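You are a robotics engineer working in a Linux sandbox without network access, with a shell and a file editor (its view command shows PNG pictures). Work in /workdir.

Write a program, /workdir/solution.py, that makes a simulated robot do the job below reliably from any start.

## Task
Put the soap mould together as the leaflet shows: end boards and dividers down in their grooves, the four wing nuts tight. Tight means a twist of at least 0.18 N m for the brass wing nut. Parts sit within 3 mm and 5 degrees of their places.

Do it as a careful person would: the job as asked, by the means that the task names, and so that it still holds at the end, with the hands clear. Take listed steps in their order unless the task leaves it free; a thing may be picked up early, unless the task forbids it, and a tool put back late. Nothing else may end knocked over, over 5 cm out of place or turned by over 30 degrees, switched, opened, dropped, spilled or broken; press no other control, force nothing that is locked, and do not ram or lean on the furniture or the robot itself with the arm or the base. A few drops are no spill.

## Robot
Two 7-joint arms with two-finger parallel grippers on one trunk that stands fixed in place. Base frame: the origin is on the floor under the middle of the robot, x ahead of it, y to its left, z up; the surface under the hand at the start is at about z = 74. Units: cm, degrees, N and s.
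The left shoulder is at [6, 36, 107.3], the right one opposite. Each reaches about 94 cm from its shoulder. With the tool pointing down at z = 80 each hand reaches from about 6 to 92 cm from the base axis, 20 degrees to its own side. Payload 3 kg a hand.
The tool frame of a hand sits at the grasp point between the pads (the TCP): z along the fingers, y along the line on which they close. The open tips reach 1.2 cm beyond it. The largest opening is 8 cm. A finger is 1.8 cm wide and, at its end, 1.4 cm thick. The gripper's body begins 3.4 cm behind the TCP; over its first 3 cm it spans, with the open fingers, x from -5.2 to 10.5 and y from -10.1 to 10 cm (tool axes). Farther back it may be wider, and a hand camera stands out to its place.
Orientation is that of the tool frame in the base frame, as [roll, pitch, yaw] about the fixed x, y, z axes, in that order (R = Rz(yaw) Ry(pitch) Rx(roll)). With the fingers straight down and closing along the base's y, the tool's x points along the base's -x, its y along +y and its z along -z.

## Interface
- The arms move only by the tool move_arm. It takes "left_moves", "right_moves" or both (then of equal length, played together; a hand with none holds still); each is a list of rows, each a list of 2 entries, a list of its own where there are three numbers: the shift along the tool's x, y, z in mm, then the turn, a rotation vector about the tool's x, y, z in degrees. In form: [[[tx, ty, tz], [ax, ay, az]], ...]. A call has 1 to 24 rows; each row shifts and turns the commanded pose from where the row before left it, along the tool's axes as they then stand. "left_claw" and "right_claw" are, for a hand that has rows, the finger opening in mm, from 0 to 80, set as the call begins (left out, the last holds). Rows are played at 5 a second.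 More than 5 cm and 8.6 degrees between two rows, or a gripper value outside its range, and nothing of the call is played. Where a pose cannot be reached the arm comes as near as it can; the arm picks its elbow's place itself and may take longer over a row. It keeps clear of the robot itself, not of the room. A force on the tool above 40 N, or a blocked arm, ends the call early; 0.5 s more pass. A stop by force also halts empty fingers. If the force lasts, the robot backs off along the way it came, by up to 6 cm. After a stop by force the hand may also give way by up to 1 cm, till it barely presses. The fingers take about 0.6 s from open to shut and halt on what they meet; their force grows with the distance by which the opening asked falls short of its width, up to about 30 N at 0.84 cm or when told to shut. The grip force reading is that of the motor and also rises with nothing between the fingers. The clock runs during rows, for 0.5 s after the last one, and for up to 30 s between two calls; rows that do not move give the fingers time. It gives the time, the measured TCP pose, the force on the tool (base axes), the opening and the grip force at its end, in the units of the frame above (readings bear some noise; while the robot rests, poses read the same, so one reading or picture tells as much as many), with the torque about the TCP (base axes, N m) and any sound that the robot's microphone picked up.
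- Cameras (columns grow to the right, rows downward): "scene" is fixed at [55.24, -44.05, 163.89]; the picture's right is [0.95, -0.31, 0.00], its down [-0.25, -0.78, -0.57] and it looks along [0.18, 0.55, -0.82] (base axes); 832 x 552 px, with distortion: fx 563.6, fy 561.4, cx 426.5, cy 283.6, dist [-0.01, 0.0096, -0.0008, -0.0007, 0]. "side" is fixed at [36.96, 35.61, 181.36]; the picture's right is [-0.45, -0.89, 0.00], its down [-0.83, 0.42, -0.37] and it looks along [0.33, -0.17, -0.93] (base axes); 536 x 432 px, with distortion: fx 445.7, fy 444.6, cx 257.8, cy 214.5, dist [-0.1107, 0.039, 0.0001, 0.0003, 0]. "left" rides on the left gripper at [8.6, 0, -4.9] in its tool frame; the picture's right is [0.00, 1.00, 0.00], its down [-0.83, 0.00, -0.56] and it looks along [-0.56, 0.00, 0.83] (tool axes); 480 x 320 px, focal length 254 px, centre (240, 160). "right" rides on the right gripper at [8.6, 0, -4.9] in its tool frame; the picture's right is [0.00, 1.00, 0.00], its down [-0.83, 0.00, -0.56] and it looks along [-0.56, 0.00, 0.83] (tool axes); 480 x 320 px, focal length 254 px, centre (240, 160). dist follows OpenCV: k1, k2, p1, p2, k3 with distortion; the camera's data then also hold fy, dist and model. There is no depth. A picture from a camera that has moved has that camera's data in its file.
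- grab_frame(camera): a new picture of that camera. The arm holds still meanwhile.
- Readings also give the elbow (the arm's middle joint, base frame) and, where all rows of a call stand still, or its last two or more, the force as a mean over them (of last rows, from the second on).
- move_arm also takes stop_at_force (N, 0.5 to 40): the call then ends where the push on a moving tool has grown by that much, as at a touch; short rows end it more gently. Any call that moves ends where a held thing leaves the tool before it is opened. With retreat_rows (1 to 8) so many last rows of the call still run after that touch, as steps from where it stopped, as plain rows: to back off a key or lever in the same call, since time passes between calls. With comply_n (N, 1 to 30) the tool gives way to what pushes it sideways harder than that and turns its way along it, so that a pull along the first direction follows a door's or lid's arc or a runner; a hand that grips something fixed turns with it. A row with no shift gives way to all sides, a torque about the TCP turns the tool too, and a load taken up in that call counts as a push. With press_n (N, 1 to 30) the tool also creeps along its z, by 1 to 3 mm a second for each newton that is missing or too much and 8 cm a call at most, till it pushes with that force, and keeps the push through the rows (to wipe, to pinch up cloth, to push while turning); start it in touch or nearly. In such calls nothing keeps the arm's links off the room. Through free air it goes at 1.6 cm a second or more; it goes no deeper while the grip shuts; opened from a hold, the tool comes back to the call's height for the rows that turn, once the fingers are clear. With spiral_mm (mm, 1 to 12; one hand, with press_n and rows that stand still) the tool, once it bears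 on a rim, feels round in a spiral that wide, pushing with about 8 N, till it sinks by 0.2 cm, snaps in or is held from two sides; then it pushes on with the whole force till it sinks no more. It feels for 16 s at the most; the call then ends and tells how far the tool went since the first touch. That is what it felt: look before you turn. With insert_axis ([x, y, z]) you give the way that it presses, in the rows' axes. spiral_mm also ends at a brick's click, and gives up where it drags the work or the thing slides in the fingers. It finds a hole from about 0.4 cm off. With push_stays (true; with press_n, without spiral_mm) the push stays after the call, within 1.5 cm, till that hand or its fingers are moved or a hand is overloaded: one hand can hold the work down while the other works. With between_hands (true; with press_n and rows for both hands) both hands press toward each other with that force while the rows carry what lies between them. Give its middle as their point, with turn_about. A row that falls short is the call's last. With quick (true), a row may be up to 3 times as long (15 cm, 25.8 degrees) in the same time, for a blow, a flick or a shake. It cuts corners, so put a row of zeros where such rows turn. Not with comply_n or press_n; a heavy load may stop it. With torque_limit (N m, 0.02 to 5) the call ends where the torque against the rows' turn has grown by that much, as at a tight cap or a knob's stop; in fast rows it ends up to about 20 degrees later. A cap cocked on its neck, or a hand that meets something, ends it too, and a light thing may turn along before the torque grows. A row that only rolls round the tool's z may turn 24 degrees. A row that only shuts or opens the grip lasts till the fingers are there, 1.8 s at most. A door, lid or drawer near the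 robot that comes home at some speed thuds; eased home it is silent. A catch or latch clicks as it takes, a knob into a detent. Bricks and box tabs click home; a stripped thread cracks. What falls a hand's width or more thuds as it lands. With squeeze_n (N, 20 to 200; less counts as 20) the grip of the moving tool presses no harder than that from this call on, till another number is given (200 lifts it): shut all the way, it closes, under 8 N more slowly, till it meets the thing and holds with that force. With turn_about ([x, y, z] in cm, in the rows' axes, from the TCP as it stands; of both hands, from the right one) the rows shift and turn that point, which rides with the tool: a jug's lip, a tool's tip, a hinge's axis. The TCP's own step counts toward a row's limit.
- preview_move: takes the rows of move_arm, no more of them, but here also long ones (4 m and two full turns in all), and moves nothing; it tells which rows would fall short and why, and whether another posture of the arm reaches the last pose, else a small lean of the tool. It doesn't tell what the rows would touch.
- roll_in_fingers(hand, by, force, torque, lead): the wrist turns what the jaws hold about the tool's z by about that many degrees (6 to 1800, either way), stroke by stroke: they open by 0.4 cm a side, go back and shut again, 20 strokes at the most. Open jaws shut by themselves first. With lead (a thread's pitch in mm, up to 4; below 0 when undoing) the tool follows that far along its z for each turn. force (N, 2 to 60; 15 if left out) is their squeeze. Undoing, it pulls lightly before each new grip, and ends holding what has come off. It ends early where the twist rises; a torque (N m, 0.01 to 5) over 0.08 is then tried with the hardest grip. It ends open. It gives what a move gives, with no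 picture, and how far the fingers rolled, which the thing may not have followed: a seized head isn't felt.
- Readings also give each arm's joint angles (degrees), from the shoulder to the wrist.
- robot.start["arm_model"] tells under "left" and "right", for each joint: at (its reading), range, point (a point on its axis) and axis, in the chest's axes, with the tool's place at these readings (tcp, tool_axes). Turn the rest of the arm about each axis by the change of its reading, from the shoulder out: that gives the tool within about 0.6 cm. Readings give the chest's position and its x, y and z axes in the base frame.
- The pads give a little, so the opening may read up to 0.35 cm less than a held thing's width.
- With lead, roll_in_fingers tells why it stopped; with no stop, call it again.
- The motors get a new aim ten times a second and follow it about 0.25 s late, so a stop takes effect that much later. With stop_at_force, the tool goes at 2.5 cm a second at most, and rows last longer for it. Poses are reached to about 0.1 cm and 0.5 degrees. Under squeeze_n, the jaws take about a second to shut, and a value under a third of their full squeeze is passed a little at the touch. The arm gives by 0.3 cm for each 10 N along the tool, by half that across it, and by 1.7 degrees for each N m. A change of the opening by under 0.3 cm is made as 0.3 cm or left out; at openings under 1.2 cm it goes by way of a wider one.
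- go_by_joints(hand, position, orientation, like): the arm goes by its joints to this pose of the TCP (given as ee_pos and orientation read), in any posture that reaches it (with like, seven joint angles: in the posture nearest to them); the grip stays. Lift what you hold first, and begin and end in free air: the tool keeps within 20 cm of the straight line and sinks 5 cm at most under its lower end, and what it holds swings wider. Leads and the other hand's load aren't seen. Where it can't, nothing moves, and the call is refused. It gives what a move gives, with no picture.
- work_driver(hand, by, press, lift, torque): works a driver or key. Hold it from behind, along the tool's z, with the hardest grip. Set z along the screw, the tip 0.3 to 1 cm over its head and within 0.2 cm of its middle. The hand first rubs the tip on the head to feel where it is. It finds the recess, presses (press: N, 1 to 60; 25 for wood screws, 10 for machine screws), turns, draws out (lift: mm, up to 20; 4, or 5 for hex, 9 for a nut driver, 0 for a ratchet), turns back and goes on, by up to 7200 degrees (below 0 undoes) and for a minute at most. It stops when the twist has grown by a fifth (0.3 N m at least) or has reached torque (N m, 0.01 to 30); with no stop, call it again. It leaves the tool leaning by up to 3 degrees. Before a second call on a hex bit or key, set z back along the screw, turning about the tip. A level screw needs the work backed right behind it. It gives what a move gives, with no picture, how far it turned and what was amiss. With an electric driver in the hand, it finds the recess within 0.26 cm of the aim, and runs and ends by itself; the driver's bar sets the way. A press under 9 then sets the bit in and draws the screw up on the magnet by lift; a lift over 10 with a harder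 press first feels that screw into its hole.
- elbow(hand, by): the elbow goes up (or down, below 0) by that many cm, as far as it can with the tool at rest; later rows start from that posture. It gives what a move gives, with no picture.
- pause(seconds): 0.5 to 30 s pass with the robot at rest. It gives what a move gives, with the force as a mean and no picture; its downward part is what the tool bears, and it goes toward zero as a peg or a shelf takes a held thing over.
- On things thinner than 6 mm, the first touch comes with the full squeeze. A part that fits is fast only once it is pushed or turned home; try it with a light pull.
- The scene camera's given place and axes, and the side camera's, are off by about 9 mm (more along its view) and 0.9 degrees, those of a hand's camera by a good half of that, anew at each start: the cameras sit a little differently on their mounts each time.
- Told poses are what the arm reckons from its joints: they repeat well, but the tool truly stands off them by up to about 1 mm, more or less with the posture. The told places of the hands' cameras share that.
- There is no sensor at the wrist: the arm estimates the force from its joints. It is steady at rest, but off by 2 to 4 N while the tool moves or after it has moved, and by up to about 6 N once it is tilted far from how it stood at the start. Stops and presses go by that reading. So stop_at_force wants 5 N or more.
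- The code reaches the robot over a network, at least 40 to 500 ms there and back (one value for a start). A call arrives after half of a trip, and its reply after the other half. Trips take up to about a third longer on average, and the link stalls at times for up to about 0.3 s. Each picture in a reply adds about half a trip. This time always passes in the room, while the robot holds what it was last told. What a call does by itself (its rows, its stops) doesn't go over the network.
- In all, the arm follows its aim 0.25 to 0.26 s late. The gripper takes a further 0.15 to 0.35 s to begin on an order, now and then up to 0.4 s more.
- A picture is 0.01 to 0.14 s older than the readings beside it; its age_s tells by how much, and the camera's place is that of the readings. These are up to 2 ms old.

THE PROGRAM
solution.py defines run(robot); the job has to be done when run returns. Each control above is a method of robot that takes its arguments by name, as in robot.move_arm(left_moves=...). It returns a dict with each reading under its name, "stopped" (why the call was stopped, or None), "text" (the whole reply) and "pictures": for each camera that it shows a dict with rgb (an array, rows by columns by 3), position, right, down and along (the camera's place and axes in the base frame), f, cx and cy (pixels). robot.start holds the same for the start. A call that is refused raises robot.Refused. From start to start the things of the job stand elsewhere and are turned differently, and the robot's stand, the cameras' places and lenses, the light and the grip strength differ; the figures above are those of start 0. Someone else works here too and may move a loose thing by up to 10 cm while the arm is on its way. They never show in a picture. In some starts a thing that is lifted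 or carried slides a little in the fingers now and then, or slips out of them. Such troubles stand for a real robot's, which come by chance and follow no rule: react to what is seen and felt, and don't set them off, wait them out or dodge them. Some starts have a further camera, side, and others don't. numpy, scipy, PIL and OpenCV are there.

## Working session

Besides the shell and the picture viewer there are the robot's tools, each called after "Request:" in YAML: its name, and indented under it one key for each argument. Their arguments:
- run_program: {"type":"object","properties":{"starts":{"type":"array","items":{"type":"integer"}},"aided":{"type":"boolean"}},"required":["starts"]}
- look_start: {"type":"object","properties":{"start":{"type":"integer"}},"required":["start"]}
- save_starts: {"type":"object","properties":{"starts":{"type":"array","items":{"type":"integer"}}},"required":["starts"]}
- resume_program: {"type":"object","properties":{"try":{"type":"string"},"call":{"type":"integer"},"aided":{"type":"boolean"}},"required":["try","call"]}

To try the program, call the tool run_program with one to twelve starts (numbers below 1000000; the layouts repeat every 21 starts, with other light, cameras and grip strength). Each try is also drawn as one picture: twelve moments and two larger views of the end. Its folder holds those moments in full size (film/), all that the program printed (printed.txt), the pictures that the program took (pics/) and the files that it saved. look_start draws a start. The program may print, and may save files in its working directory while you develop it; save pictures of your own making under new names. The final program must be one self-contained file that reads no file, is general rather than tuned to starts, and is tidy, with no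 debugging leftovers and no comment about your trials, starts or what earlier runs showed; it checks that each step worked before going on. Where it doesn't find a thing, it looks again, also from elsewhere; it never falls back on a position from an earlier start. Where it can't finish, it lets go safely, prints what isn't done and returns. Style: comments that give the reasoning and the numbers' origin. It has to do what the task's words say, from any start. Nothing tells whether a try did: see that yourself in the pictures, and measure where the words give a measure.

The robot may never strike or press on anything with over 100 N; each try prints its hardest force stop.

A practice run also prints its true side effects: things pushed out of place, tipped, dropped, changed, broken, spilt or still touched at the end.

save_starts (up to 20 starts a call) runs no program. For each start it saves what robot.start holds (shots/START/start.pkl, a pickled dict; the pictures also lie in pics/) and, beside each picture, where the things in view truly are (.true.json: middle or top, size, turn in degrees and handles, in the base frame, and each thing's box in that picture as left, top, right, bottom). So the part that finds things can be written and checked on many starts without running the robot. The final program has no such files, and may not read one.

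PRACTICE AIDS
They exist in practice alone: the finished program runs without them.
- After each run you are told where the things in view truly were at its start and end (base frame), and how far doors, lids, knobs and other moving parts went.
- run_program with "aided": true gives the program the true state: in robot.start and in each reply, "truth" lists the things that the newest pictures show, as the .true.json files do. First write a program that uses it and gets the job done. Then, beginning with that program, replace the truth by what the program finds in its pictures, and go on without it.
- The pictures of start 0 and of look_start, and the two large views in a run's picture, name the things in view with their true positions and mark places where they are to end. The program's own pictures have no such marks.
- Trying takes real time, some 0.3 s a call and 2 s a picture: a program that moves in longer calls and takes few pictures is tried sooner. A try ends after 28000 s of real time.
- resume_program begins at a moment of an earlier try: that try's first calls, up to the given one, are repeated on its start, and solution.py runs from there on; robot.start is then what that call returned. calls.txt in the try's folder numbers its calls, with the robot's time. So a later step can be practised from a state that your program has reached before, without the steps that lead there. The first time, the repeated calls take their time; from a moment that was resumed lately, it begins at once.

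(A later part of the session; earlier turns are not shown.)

```bash
cd /workdir; wc -l src/*.py; ls dev; ls runs | tail -5
```

```text
  194 src/a_core.py
  133 src/b_arm.py
  189 src/c_view.py
  145 src/d_shapes.py
  150 src/e_find.py
  210 src/f_bench.py
  172 src/g_plan.py
  172 src/h_job.py
  396 src/i_job.py
 1761 total
build.sh
cal0.py
cal1.py
cal_start0.pkl
cals.pkl
cals_sift.pkl
data.py
e1.py
e2.py
e3.py
e4.py
e5.py
e6.py
e7.py
harness.py
kin0.py
lib.py
meas.py
mini.py
s1.py
sheet.py
t_base.py
t_cal.py
t_col.py
t_det.py
t_dim.py
t_fing.py
t_fit.py
t_lay.py
t_leaf.py
t_nutc.py
t_ortho.py
t_route.py
x1.py
x2.py
x3.py
024_start20
025_start20
026_start20
027_start20
028_start20
```

```bash
cd /workdir; cat src/a_core.py src/b_arm.py
```

```text
"""Puts the soap mould together: sides, end boards, dividers, wing nuts.

Lengths are in cm and angles in degrees, in the robot's base frame.
"""
import itertools
from functools import cached_property

import cv2
import numpy as np
from scipy import ndimage, sparse
from scipy.optimize import least_squares
from scipy.sparse.csgraph import dijkstra
from scipy.spatial import ConvexHull
from scipy.spatial.transform import Rotation

# ---------------------------------------------------------------- the parts
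# Sizes as measured in rectified close-ups. The mould's own x runs along it.
TABLE = 74.0
BASE_SIZE = (30.0, 13.2, 1.8)
STUD_X, STUD_Y, STUD_RADIUS, STUD_HEIGHT = 12.8, 4.7, 0.4, 7.7
SIDE_SIZE = (28.8, 2.4, 5.2)
HOLE_RADIUS = 0.45
GROOVE_X = (-10.3, -6.0, -2.0, 2.0, 6.0, 10.3)
GROOVE_WIDTH = (1.12, 0.52, 0.52, 0.52, 0.52, 1.12)
GROOVE_DEPTH = 0.5
BLOCK_SIZE = (24.0, 9.0, 2.4)
SLOT_X = (-10.0, -6.0, -2.0, 2.0, 6.0, 10.0)
SLOT_FLOOR = 0.8
END_SIZE = (1.0, 7.8, 5.2)
DIVIDER_SIZE = (0.4, 7.8, 5.2)
TAB_WIDTH, TAB_HEIGHT = 3.6, 1.8
FLOOR = TABLE + BASE_SIZE[2]
RIM = FLOOR + SIDE_SIZE[2]
STUD_TOP = TABLE + STUD_HEIGHT
# The nut's frame: origin in its bearing face, x along the wings, z up the thread.
WING_TIP = np.array([0.0, 0.0, 1.45])
NUT_SPAN = 3.8
NUT_LYING_TILT = 114.0
PITCH = 0.125

UP = np.array([0.0, 0.0, 1.0])
STILL = [[0.0, 0.0, 0.0], [0.0, 0.0, 0.0]]


class Failed(Exception):
    """A step did not work; the message says which."""


# ---------------------------------------------------------------- geometry
def unit(v):
    return v / np.maximum(np.linalg.norm(v, axis=-1, keepdims=True), 1e-12)


def wrap(angle, period=360.0):
    return (angle + period / 2) % period - period / 2


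def turn(vector):
    return Rotation.from_rotvec(vector, degrees=True).as_matrix()


def turn_vector(R):
    return Rotation.from_matrix(R).as_rotvec(degrees=True)


def heading(v):
    return np.degrees(np.arctan2(v[..., 1], v[..., 0]))


def down(yaw, tilt=0.0):
    """Fingers down. At yaw 0 the camera is on the robot's side and looks ahead;
    a tilt above 0 swings the fingers toward the camera and so raises it."""
    return turn([0, 0, yaw]) @ np.diag([-1.0, 1.0, -1.0]) @ turn([0, tilt, 0])


class Pose:
    def __init__(self, p=(0.0, 0.0, 0.0), R=np.eye(3)):
        self.p, self.R = np.array(p, float), np.array(R, float)

    @staticmethod
    def flat(x, y, z, yaw):
        return Pose([x, y, z], turn([0, 0, yaw]))

    def __matmul__(self, other):
        return Pose(self.p + self.R @ other.p, self.R @ other.R)

    def __call__(self, points):
        return np.asarray(points, float) @ self.R.T + self.p

    def inverse(self):
        return Pose(-self.R.T @ self.p, self.R.T)

    def shifted(self, by):
        return Pose(self.p + by, self.R)

    def raised(self, by):
        return self.shifted(by * UP)

    def at_height(self, z):
        return self.raised(z - self.p[2])

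    @property
    def yaw(self):
        return heading(self.R[:, 0])

    @property
    def lean(self):
        return np.degrees(np.arccos(np.clip(self.R[2, 2], -1, 1)))

    @property
    def tool_lean(self):
        """The rotation vector that swings fingers pointing straight down to where these point."""
        axis = np.cross(-UP, self.R[:, 2])
        return unit(axis) * np.degrees(np.arctan2(np.linalg.norm(axis), -self.R[2, 2]))

    @property
    def tool_yaw(self):
        """The yaw of `down` that is left once the lean is taken out."""
        x, y = self.R[:, 0], self.R[:, 1]
        return np.degrees(np.arctan2(-x[1] - y[0], y[1] - x[0]))

    def gap(self, other):
        """Distance and angle to another pose."""
        return np.linalg.norm(self.p - other.p), np.linalg.norm(turn_vector(self.R.T @ other.R))


# The hand camera's nominal place in the tool frame; its columns are right, down, along.
MOUNT = Pose([8.6, 0.0, -4.9], [[0, -0.82688, -0.56238], [1, 0, 0], [0, -0.56238, 0.82688]])


# ---------------------------------------------------------------- kinematics
class Kinematics:
    """The arm as robot.start describes it, to judge poses before going there."""

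    # Upper arm and forearm add up to 71.9 cm; near that the arm steers poorly.
    WRIST_REACH = 70.6
    # So far from the shoulder the fingers still point straight down, with 1 cm in hand.
    UPRIGHT_REACH = 78.3

    def __init__(self, model, chest):
        self.at = np.array(model['at'])
        self.low, self.high = np.array(model['range']).T + [[6], [-6]]
        # The wrist stays unflipped and clear of its singular, straight posture.
        self.low[4:6], self.high[4] = (-100, 12), 100
        self.points = chest(model['point'])
        self.axes = unit(np.array(model['axis']) @ chest.R.T)
        self.tool = chest @ Pose(model['tcp'], np.array(model['tool_axes']).T)
        self.shoulder = self.points[0]
        # Which way the first and last joints turn the hand about the vertical; the arms are mirror images.
        self.swing, self.spin = np.sign(self.axes[[0, 6], 2])

    def wrist_angle(self, p, yaw):
        """The last joint's angle for fingers that point down with this yaw."""
        middle = (self.low[6] + self.high[6]) / 2
        return middle + wrap(self.spin * (yaw - heading(p[..., :2] - self.shoulder[:2])) - middle)

    def radius(self, p):
        return np.linalg.norm(p[..., :2] - self.shoulder[:2], axis=-1)

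    def reaches_upright(self, p, yaw):
        angle = self.wrist_angle(p, yaw)
        return (self.radius(p) < self.UPRIGHT_REACH) & (angle > self.low[6]) & (angle < self.high[6])

    def forward(self, q):
        R, t = np.tile(np.eye(3), (len(q), 1, 1)), np.zeros((len(q), 3))
        points, axes = [], []
        for point, axis, angle in zip(self.points, self.axes, (q - self.at).T):
            points.append(R @ point + t)
            axes.append(R @ axis)
            R = R @ turn(angle[:, None] * axis)
            t = points[-1] - R @ point
        return R @ self.tool.p + t, R @ self.tool.R, np.stack(points, 1), np.stack(axes, 1)

    def solve(self, poses):
        """Elbow-up joint angles for each pose, and whether they lie well within the ranges."""
        p, R = np.array([x.p for x in poses]), np.array([x.R for x in poses])
        q = np.tile([0.0, 40.0, 0.0, 95.0, 0.0, 45.0, 0.0], (len(p), 1))
        q[:, 0] = self.swing * heading(p - self.shoulder)
        q[:, 6] = upright = self.wrist_angle(p, np.array([x.tool_yaw for x in poses]))
        for _ in range(20):
            tcp, axes_now, points, axes = self.forward(q)
            error = np.c_[p - tcp, 30 * np.radians(turn_vector(R @ axes_now.transpose(0, 2, 1)))]
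            size = np.linalg.norm(error, axis=1)
            J = np.concatenate([np.cross(axes, tcp[:, None] - points), 30 * axes], 2)
            J[:, 2] = 0
            step = error * np.minimum(1, 15 / np.maximum(size, 1e-9))[:, None]
            dq = J @ np.linalg.solve(J.transpose(0, 2, 1) @ J + 2 * np.eye(6), step[..., None])
            q = q + np.degrees(dq[..., 0])
        stretch = np.linalg.norm(points[:, 4] - self.shoulder, axis=1)
        inside = ((q > self.low) & (q < self.high)).all(1) & (upright > self.low[6]) & (upright < self.high[6])
        return q, (size < 0.1) & inside & (stretch < self.WRIST_REACH)

    def reaches(self, poses):
        return self.solve(poses)[1]


# ---------------------------------------------------------------- one arm
# The tallest thing in the work area is a divider in the mould.
SKYLINE = FLOOR + DIVIDER_SIZE[2] + TAB_HEIGHT


def line(start, goal, step=4.5, swing=8.0, twist=None, level=True):
    """Poses along a straight line; `twist` is the whole turn about the vertical.

    With `level` the hand's lean turns with it, so that what it holds stays upright.
    Without, the lean keeps its bearing, which is what keeps far poses within reach.
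    """
    twist = wrap(goal.tool_yaw - start.tool_yaw) if twist is None else twist
    carry = twist if level else 0.0
    lean, last_lean = start.tool_lean, turn([0, 0, -carry]) @ goal.tool_lean
    angle = np.hypot(twist, np.linalg.norm(last_lean - lean)) + 0.3 * min(abs(twist), np.linalg.norm(last_lean - lean))
    count = max(1, int(np.ceil(max(np.linalg.norm(goal.p - start.p) / step, angle / swing))))
    return [Pose(start.p + t * (goal.p - start.p),
                 turn(turn([0, 0, t * carry]) @ (lean + t * (last_lean - lean))) @ down(start.tool_yaw + t * twist))
            for t in np.arange(1, count + 1) / count]


class Arm:
    """Moves one hand. Rows are relative, so the commanded pose is kept here as `aim`."""

    def __init__(self, robot, name):
        self.robot, self.name = robot, name
        start = robot.start
        chest = Pose(start['chest position'], np.array(start['chest axes']).T)
        self.kinematics = Kinematics(start['arm_model'][name], chest)
        self.camera = Camera()
        self.load = self.hold = self.gripped = self.origin = None
        self.bias = np.zeros(3)
        self.read(start)
        self.look()
        self.aim = self.pose

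    def read(self, reply):
        name = self.name
        R = Rotation.from_euler('xyz', reply[name + '_orientation'], degrees=True).as_matrix()
        self.told = np.array(reply[name + '_ee_pos'])
        self.pose = Pose(self.told + self.bias, R)
        self.joints = np.array(reply[name + '_joint angles'])
        self.opening = reply[name + '_opening']
        self.force = np.array(reply[name + '_contact_force'])
        self.torque = np.array(reply[name + '_wrist_torque'])
        self.stopped = reply['stopped']

    def look(self):
        """A picture. Its camera data give the tool's pose more finely than the readings do."""
        picture = self.robot.grab_frame(camera=self.name)['pictures'][self.name]
        view = View(picture, self.camera, self.opening)
        self.pose = view.tool
        self.bias += 0.3 * (view.tool.p - self.told - self.bias)
        return view

    def play(self, poses, claw=None, **options):
        """One row for each pose. Returns False if the robot ended the rows early."""
        if claw is not None:
            options[self.name + '_claw'] = 10.0 * claw
        for first in range(0, len(poses), 24):
            rows = []
            for pose in poses[first:first + 24]:
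                step = self.aim.inverse() @ pose
                # The robot takes shifts in tenths of a mm; what is rounded off goes into the next row.
                shift, angles = np.round(10 * step.p, 1), np.round(turn_vector(step.R), 2)
                rows.append([shift.tolist(), angles.tolist()])
                self.aim = self.aim @ Pose(shift / 10, turn(angles))
            self.read(self.robot.move_arm(**{self.name + '_moves': rows}, **options))
            if self.stopped:
                self.aim = self.pose
                return False
        return True

    def move(self, goal, step=4.5, swing=8.0, settle=0, **options):
        return self.play(line(self.aim, goal, step, swing) + [goal] * settle, **options)

    def roll(self, angle):
        """About the fingers' own axis, for which a row may be 24 degrees long."""
        count = int(np.ceil(abs(angle) / 23))
        return self.play([self.aim @ Pose(R=turn([0, 0, angle * min(k + 1, count) / count])) for k in range(count + 1)])

    def first_yaw(self, p):
        """The yaw, over p, from which the wrist has its whole range left for tightening."""
        arm = self.kinematics
        return heading(p - arm.shoulder) + max(arm.spin * arm.low[6], arm.spin * arm.high[6]) - 4

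    def turn_left(self):
        """How much farther the wrist can turn the tightening way."""
        arm = self.kinematics
        return arm.spin * self.joints[6] - min(arm.spin * arm.low[6], arm.spin * arm.high[6])

    def screw(self, axis, angle, sink=0.0, **options):
        """Clockwise about the vertical through a point."""
        count = int(np.ceil(angle / 8))
        return self.play([Pose(axis - sink * t * UP, turn([0, 0, -angle * t])) @ self.aim.shifted(-axis)
                          for t in np.arange(1, count + 1) / count], **options)

    def twist_to(self, goal):
        """The turn about the vertical that gets there without passing the wrist's end stop."""
        arm = self.kinematics
        ends = [arm.spin * arm.wrist_angle(x.p, x.tool_yaw) + heading(x.p - arm.shoulder) for x in (self.aim, goal)]
        return ends[1] - ends[0]

    def clear_height(self):
        """The TCP's height at which the fingers and their load pass 1 cm over everything."""
        if self.load is None:
            return SKYLINE + 3.0
        lowest = np.concatenate([self.aim(solid) for solid in self.load.solids()])[:, 2].min()
        return SKYLINE + max(2.5, self.aim.p[2] - lowest + 1.0)

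    def travel(self, goal, height=None, claw=None, settle=1):
        """Up to a clear height, across, and straight down."""
        height = height or self.clear_height()
        start, end = (x.at_height(max(x.p[2], height)) for x in (self.aim, goal))
        poses = line(self.aim, start, 2.5) if start.p[2] > self.aim.p[2] + 0.01 else []
        poses += line(start, end, twist=self.twist_to(goal), level=self.load is not None and self.load.shape is not NUT)
        if end.p[2] > goal.p[2] + 0.01:
            poses += [end] + line(end, goal, 2.5)
        if not self.play(poses + [goal] * settle, claw) or (np.array(self.pose.gap(goal)) > [0.7, 2.5]).any():
            self.aim = self.pose
            raise Failed(f'the {self.name} arm did not get to {np.round(goal.p, 1)}: {self.stopped}')

    def grip(self, opening, rows=4):
        self.play([self.aim] * rows, claw=opening)
        return self.opening

    def park(self):
        """Out of the other arm's way, beside the robot."""
        place = Pose([46.0, 42.0 * np.sign(self.kinematics.shoulder[1]), 103.0], down(0))
        if self.aim.gap(place)[0] > 0.5:
            self.travel(place, settle=0)
```

```bash
cd /workdir; cat src/c_view.py src/d_shapes.py
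```

```text
# ---------------------------------------------------------------- pictures
MATERIALS = ('beech top', 'board top', 'brass', 'filled')


class Camera:
    """What differs from start to start in a hand camera: its seat and its colour cast."""

    def __init__(self):
        self.offset, self.seated = Pose(), False
        self.white = np.ones(3, np.float32)

    def calibrate(self, views):
        """Finds the seat at which the table's grain lines up between the views.

        Returns the number of patches that then agree to a pixel.
        """
        # Most of what the views show is the grey table.
        colour = np.median(np.concatenate([v.rgb[v.over_table()] for v in views]), 0)
        self.white = (colour / colour.mean()).astype(np.float32)
        origins, axes = np.array([v.told.p for v in views]), np.array([v.told.R for v in views])
        x = np.zeros(6)
        # The seat is off by up to 1.5 cm, so two views differ by up to 3 cm at first.
        for reach, scales in ((3.0, (8.0, 3.0, 1.0)), (0.5, (1.0, 0.5)), (0.4, (0.5,))):
            index, rays = self.matches(views, reach)
            if len(index) < 30:
                return 0

            def misfit(x):
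                origin = origins[index] + axes[index] @ x[:3]
                ray = np.einsum('nkij,nkj->nki', axes[index], rays @ turn(x[3:]).T)
                depth = (TABLE - origin[..., 2]) / ray[..., 2]
                hit = origin + depth[..., None] * ray
                return (hit[:, 0, :2] - hit[:, 1, :2]) * views[0].f / depth.mean(1, keepdims=True)

            for scale in np.repeat(scales, 3):
                weight = 1 / (1 + (misfit(x) ** 2).sum(1, keepdims=True) / scale ** 2)
                x = least_squares(lambda x: (weight * misfit(x)).ravel(), x, max_nfev=3).x
            self.offset = Pose(x[:3], turn(x[3:]))
        self.seated = True
        for view in views:
            del view.clear
        return int((np.linalg.norm(misfit(x), axis=1) < 1.0).sum())

    @staticmethod
    def matches(views, reach, cell=0.125, patch=40):
        """Pairs of views and the two rays on which they see one patch of bare table."""
        grid = Grid(cell)
        grains = []
        for view in views:
            bare = cv2.erode(np.float32(is_grey(view.colours) & view.clear), np.ones((7, 7)))
            grey = np.log(view.colours.mean(2) + 0.06) * bare
            fine, coarse = (cv2.GaussianBlur(grey, (0, 0), s) / (cv2.GaussianBlur(bare, (0, 0), s) + 1e-4)
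                            for s in (0.8, 5.0))
            grain = np.dstack([np.clip(fine - coarse, -0.05, 0.05) * bare, bare])
            grains.append(view.sample(grain, grid.points(TABLE)))
        pad = int(reach / cell)
        index, rays = [], []
        for row in range(pad, grid.shape[0] - patch - pad, patch):
            for column in range(pad, grid.shape[1] - patch - pad, patch):
                inner = np.s_[row:row + patch, column:column + patch]
                outer = np.s_[row - pad:row + patch + pad, column - pad:column + patch + pad]
                middle = grid.point(np.array([row, column]) + (patch - 1) / 2, TABLE)
                seeing = [k for k, grain in enumerate(grains) if grain[inner][..., 1].mean() > 0.7]
                for i, j in itertools.combinations(seeing, 2):
                    score = cv2.matchTemplate(grains[j][outer][..., 0], grains[i][inner][..., 0],
                                              cv2.TM_CCOEFF_NORMED)
                    peak = np.array(np.unravel_index(score.argmax(), score.shape))
                    if score.max() < 0.2 or peak.min() == 0 or peak.max() == 2 * pad:
                        continue
                    r, c = peak
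                    shift = peak - pad + [vertex(*score[r - 1:r + 2, c]), vertex(*score[r, c - 1:c + 2])]
                    places = middle, middle + np.append(cell * shift, 0)
                    index.append((i, j))
                    rays.append([views[k].rays(views[k].project(p)) for k, p in zip((i, j), places)])
        return np.array(index), np.array(rays)


def is_grey(colours):
    red, _, blue = np.moveaxis(cv2.GaussianBlur(colours, (0, 0), 1.5), -1, 0)
    return (np.abs(red - blue) < 0.06 * (red + blue)) & (red > 0.3 * np.median(red))


def ramp(values, zero, one):
    return np.clip((values - zero) / (one - zero), 0, 1)


def vertex(before, at, after):
    """Where the parabola through three samples peaks, from the middle one."""
    return 0.5 * (after - before) / np.maximum(2 * at - before - after, 1e-9)


class Grid:
    """Cells over the table; rows run along x and columns along y."""

    LOW, HIGH = np.array([46.0, -62.0]), np.array([112.0, 88.0])

    def __init__(self, cell):
        self.cell = cell
        self.shape = tuple(((self.HIGH - self.LOW) / cell).astype(int))
        self.xy = self.LOW + cell * np.moveaxis(np.indices(self.shape, np.float32), 0, -1)

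    def point(self, index, z):
        return np.append(self.LOW + self.cell * np.asarray(index), z)

    def cells(self, points):
        return np.clip(np.round((points[..., :2] - self.LOW) / self.cell), 0, np.array(self.shape) - 1).astype(np.int32)

    def points(self, z):
        return np.dstack([self.xy, np.full(self.shape, z)])


def finger_solids(opening):
    """Corner points, in the tool frame, of each finger's pad and of its link."""
    pad = [(0.0, 1.25), (1.4, 1.25), (0.0, -0.75), (1.55, -0.75)]
    link = [(0.8, -0.6), (1.6, -0.6), (1.9, -3.5), (3.6, -3.5)]
    return [np.array([[x, side * (opening / 2 + y), z] for x in (-0.95, 0.95) for y, z in outline])
            for side in (1, -1) for outline in (pad, link)]


class View:
    def __init__(self, picture, camera, opening):
        self.rgb, self.camera, self.opening = picture['rgb'], camera, opening
        u, _, vt = np.linalg.svd(np.array([picture['right'], picture['down'], picture['along']]).T)
        self.told = Pose(picture['position'], u @ vt)
        self.tool = self.told @ MOUNT.inverse()
        self.f = picture['f']
        # OpenCV counts from the middle of the first pixel.
        self.centre = np.array([picture['cx'], picture['cy']]) - 0.5
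        self.size = np.array(self.rgb.shape[1::-1])

    @property
    def pose(self):
        return self.told @ self.camera.offset

    def rays(self, pixels):
        return np.concatenate([(pixels - self.centre) / self.f, np.ones(pixels.shape[:-1] + (1,))], -1)

    def on_plane(self, rays, z):
        pose = self.pose
        rays = rays @ pose.R.T
        return pose.p + rays * ((z - pose.p[2]) / np.minimum(rays[..., 2:], -1e-3))

    def project(self, points):
        local = self.pose.inverse()(points)
        return self.centre + self.f * local[..., :2] / np.maximum(local[..., 2:], 0.5)

    def sample(self, image, points):
        """The image's values at a 2D array of places; zero outside the picture."""
        return cv2.remap(image, self.project(points).astype(np.float32), None, cv2.INTER_LINEAR)

    @cached_property
    def colours(self):
        """White-balanced, with the bare table at 1 whatever the exposure."""
        colours = self.rgb / self.camera.white
        table = colours[is_grey(colours) & self.over_table()]
        # The exposure puts the table at 100 to 180; 130 stands in where little of it shows.
        return colours / np.float32(np.median(table) if len(table) > 3000 else 130)

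    @cached_property
    def materials(self):
        """For each pixel, how surely it shows each of MATERIALS; and last, whether it is clear."""
        colours = cv2.GaussianBlur(self.colours, (0, 0), 0.7)
        red, green, blue = np.moveaxis(colours, -1, 0)
        # The limits lie between the ranges measured on the parts: yellow is 0 on the table,
        # 0.06 to 0.18 on walnut, 0.2 to 0.28 on beech and over 0.3 on brass.
        light, yellow, warm = colours.mean(2), (green - blue) / (red + 0.1), (red - green) / (red + 0.1)
        beech_top = ramp(light, 0.85, 1.05) * ramp(yellow, 0.1, 0.16) * ramp(yellow, 0.38, 0.32)
        board_top = np.maximum(beech_top, ramp(light, 1.15, 1.5))
        brass = ramp(yellow, 0.17, 0.31)
        filled = np.maximum(ramp(warm, 0.05, 0.12), ramp(light, 1.25, 1.45))
        return np.dstack([beech_top, board_top, brass, filled, np.ones_like(red)]) * self.clear[..., None]

    def over_table(self):
        """The pixels that point at the middle of the table, in front of the leaflet."""
        pixels = np.stack(np.meshgrid(*map(np.arange, self.size)), -1)
        x, y, _ = np.moveaxis(self.on_plane(self.rays(pixels), TABLE), -1, 0)
        return self.clear & (x > 62) & (x < 93) & (y > -48) & (y < 62)

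    @cached_property
    def clear(self):
        """The pixels that the fingers leave free."""
        mask = np.ones(self.rgb.shape[:2], np.uint8)
        for corners in finger_solids(self.opening):
            outline = cv2.convexHull(np.round(self.project(self.tool(corners))).astype(np.int32))
            cv2.fillConvexPoly(mask, outline, 0)
        # Until the camera's seat is known, the fingers may stand 30 pixels off.
        return cv2.erode(mask, np.ones((5, 5) if self.camera.seated else (61, 61))) > 0


# ---------------------------------------------------------------- models of the parts
# A look is [red, green, blue, is brass], of a top face and of a flank: medians over
# white-balanced pictures, with the table at 1. Steel mirrors too much to have one.
TABLE_LOOK = np.array([1.0, 1.0, 1.0, 0.0])
BEECH = ([1.65, 1.26, 0.86, 0], [0.83, 0.59, 0.36, 0])
WALNUT = ([0.65, 0.44, 0.34, 0], [0.28, 0.18, 0.13, 0])
WHITE = ([1.95, 1.84, 1.77, 0], [0.81, 0.75, 0.71, 0])
HOLE = ([0.26, 0.15, 0.05, 0],) * 2
BRASS = ([0.94, 0.63, 0.19, 1],) * 2
STEEL = ([np.nan] * 4,) * 2


def rectangle(x0, x1, y0, y1):
    return np.array([[x0, y0], [x1, y0], [x1, y1], [x0, y1]])


def circle(x, y, radius, corners=12):
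    angle = np.arange(corners) * 2 * np.pi / corners
    return np.c_[x + radius * np.cos(angle), y + radius * np.sin(angle)]


def prism(outline, low, high, axis=2, upper=None):
    """The two rings of corners of an outline that is drawn out along an axis."""
    upper = outline if upper is None else upper
    return np.array([np.insert(np.array(ring, float), axis, level, 1) for ring, level in ((outline, low), (upper, high))])


def box(size):
    return prism(rectangle(-size[0] / 2, size[0] / 2, -size[1] / 2, size[1] / 2), 0, size[2])


class Shape:
    """Convex solids with their looks, and points along the edges that a picture may show."""

    def __init__(self, name, solids, outlines, spacing=0.3):
        self.name = name
        self.corners = [rings.reshape(-1, 3) for rings, _ in solids]
        self.planes = [np.unique(ConvexHull(c).equations.round(6), axis=0) for c in self.corners]
        self.looks = [np.array(look, float) for _, look in solids]
        every = np.concatenate(self.corners)
        self.low, self.high = every.min(0), every.max(0)
        points, tangents = [], []
        for lower, upper in outlines:
            starts = np.concatenate([lower, upper, lower])
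            ends = np.concatenate([np.roll(lower, 1, 0), np.roll(upper, 1, 0), upper])
            for a, b in zip(starts, ends):
                length = np.linalg.norm(b - a)
                # Long edges get fewer points a cm, so that the short ones count too.
                count = int(np.ceil(np.sqrt(length * 0.5) / spacing)) if length > 0.1 else 0
                points += [a + (b - a) * (k + 1) / (count + 1) for k in range(count)]
                tangents += [(b - a) / length] * count
        self.points, self.tangents = np.array(points), np.array(tangents)


def base_shape():
    studs = [(prism(circle(x, y, STUD_RADIUS, 8), 0, STUD_HEIGHT), STEEL)
             for x in (-STUD_X, STUD_X) for y in (-STUD_Y, STUD_Y)]
    # It stands on 2 mm feet, and its bevelled edges show 1 mm inside its faces.
    slab = box(BASE_SIZE)
    slab[:, :, 2] = [[0.3], [BASE_SIZE[2] - 0.1]]
    return Shape('base', [(slab, WALNUT)] + studs, [slab], 0.15)


def side_shape():
    """Grooves on its +y face."""
    length, width, height = SIDE_SIZE
    face, back = width / 2, width / 2 - GROOVE_DEPTH
    walls = [x + s * w / 2 for x, w in zip(GROOVE_X, GROOVE_WIDTH) for s in (-1, 1)]
    lands = np.reshape([-length / 2] + walls + [length / 2], (-1, 2))
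    outline = [(length / 2, -face), (-length / 2, -face)]
    for x0, x1 in lands:
        outline += [(x0, back), (x0, face), (x1, face), (x1, back)]
    del outline[2], outline[-1]
    solids = [rectangle(-length / 2, length / 2, -face, back)] + [rectangle(*x, back - 0.01, face) for x in lands]
    holes = [prism(circle(x, 0, HOLE_RADIUS), height - 0.01, height + 0.002) for x in (-STUD_X, STUD_X)]
    return Shape('side', [(prism(s, 0, height), BEECH) for s in solids] + [(hole, HOLE) for hole in holes],
                 [prism(outline, 0, height)] + holes)


def divider_shape():
    thickness, width, height = DIVIDER_SIZE
    half, tab, top = width / 2, TAB_WIDTH / 2, height + TAB_HEIGHT
    outline = [(-half, 0), (half, 0), (half, height), (tab, height), (tab, top), (-tab, top), (-tab, height), (-half, height)]
    slabs = [prism(o, -thickness / 2, thickness / 2, 0)
             for o in (rectangle(-half, half, 0, height), rectangle(-tab, tab, height - 0.01, top), outline)]
    return Shape('divider', [(slab, WHITE) for slab in slabs[:2]], slabs[2:], 0.15)


def nut_shape():
    wing = np.array([(0.7, 0.25), (1.4, 0.65), (1.9, 1.4), (1.75, 1.9), (1.4, 2.05), (1.0, 1.9), (0.62, 1.0)])
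    solids = [prism(circle(0, 0, 0.8, 16), 0, 1.0, upper=circle(0, 0, 0.63, 16))]
    solids += [prism(wing * [side, 1], -0.17, 0.17, 1) for side in (1, -1)]
    return Shape('wing nut', [(solid, BRASS) for solid in solids], solids, 0.2)


BASE, SIDE, DIVIDER, NUT = base_shape(), side_shape(), divider_shape(), nut_shape()
END = Shape('end board', [(box(END_SIZE), BEECH)], [box(END_SIZE)], 0.15)
BLOCK = Shape('slotted block', [(box(BLOCK_SIZE), WALNUT)], [box(BLOCK_SIZE)], 0.15)
BOARDS = (END, DIVIDER, DIVIDER, DIVIDER, DIVIDER, END)


def lying_nut(x, y, yaw):
    """A nut on its side, resting on its collar and both wings; x, y is under its middle."""
    R = turn([0, 0, yaw]) @ turn([NUT_LYING_TILT, 0, 0])
    return Pose(np.array([x, y, TABLE + 0.6]) - R @ [0, 0, 1.05], R)


class Thing:
    """A part and where it is: in the base frame, or in the tool frame of the hand that holds it."""

    def __init__(self, shape, pose):
        self.shape, self.pose = shape, pose
        self.holder = None  # the name of the hand that holds it
        self.seat = None  # the number of its place in the mould, once it is there

    def seen_from(self, view):
        return view.tool @ self.pose if self.holder else self.pose

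    def solids(self):
        return [self.pose(corners) for corners in self.shape.corners]

    @property
    def middle(self):
        return self.pose((self.shape.low + self.shape.high) / 2)


def cast(origin, rays, placed):
    """How far each ray gets among the (shape, pose) pairs, and the look of what it meets."""
    depth = np.where(rays[:, 2] < -1e-3, (TABLE - origin[2]) / np.minimum(rays[:, 2], -1e-3), 1e3)
    look = np.tile(TABLE_LOOK, (len(rays), 1))
    for shape, pose in placed:
        start, local = pose.inverse()(origin), rays @ pose.R + 1e-9
        slabs = (np.array([shape.low, shape.high])[:, None] - start) / local
        near = np.flatnonzero(slabs.min(0).max(1) < slabs.max(0).min(1))
        for planes, looks in zip(shape.planes, shape.looks) if len(near) else ():
            slope = local[near] @ planes[:, :3].T
            at = -(planes[:, :3] @ start + planes[:, 3]) / slope
            entries = np.where(slope < 0, at, -np.inf)
            entry = entries.max(1)
            hit = (entry > 0) & (entry < np.where(slope > 0, at, np.inf).min(1)) & (entry < depth[near])
            flank = planes[entries[hit].argmax(1), :3] @ pose.R[2] < 0.7
            depth[near[hit]], look[near[hit]] = entry[hit], looks[flank.astype(int)]
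    return depth, look
```

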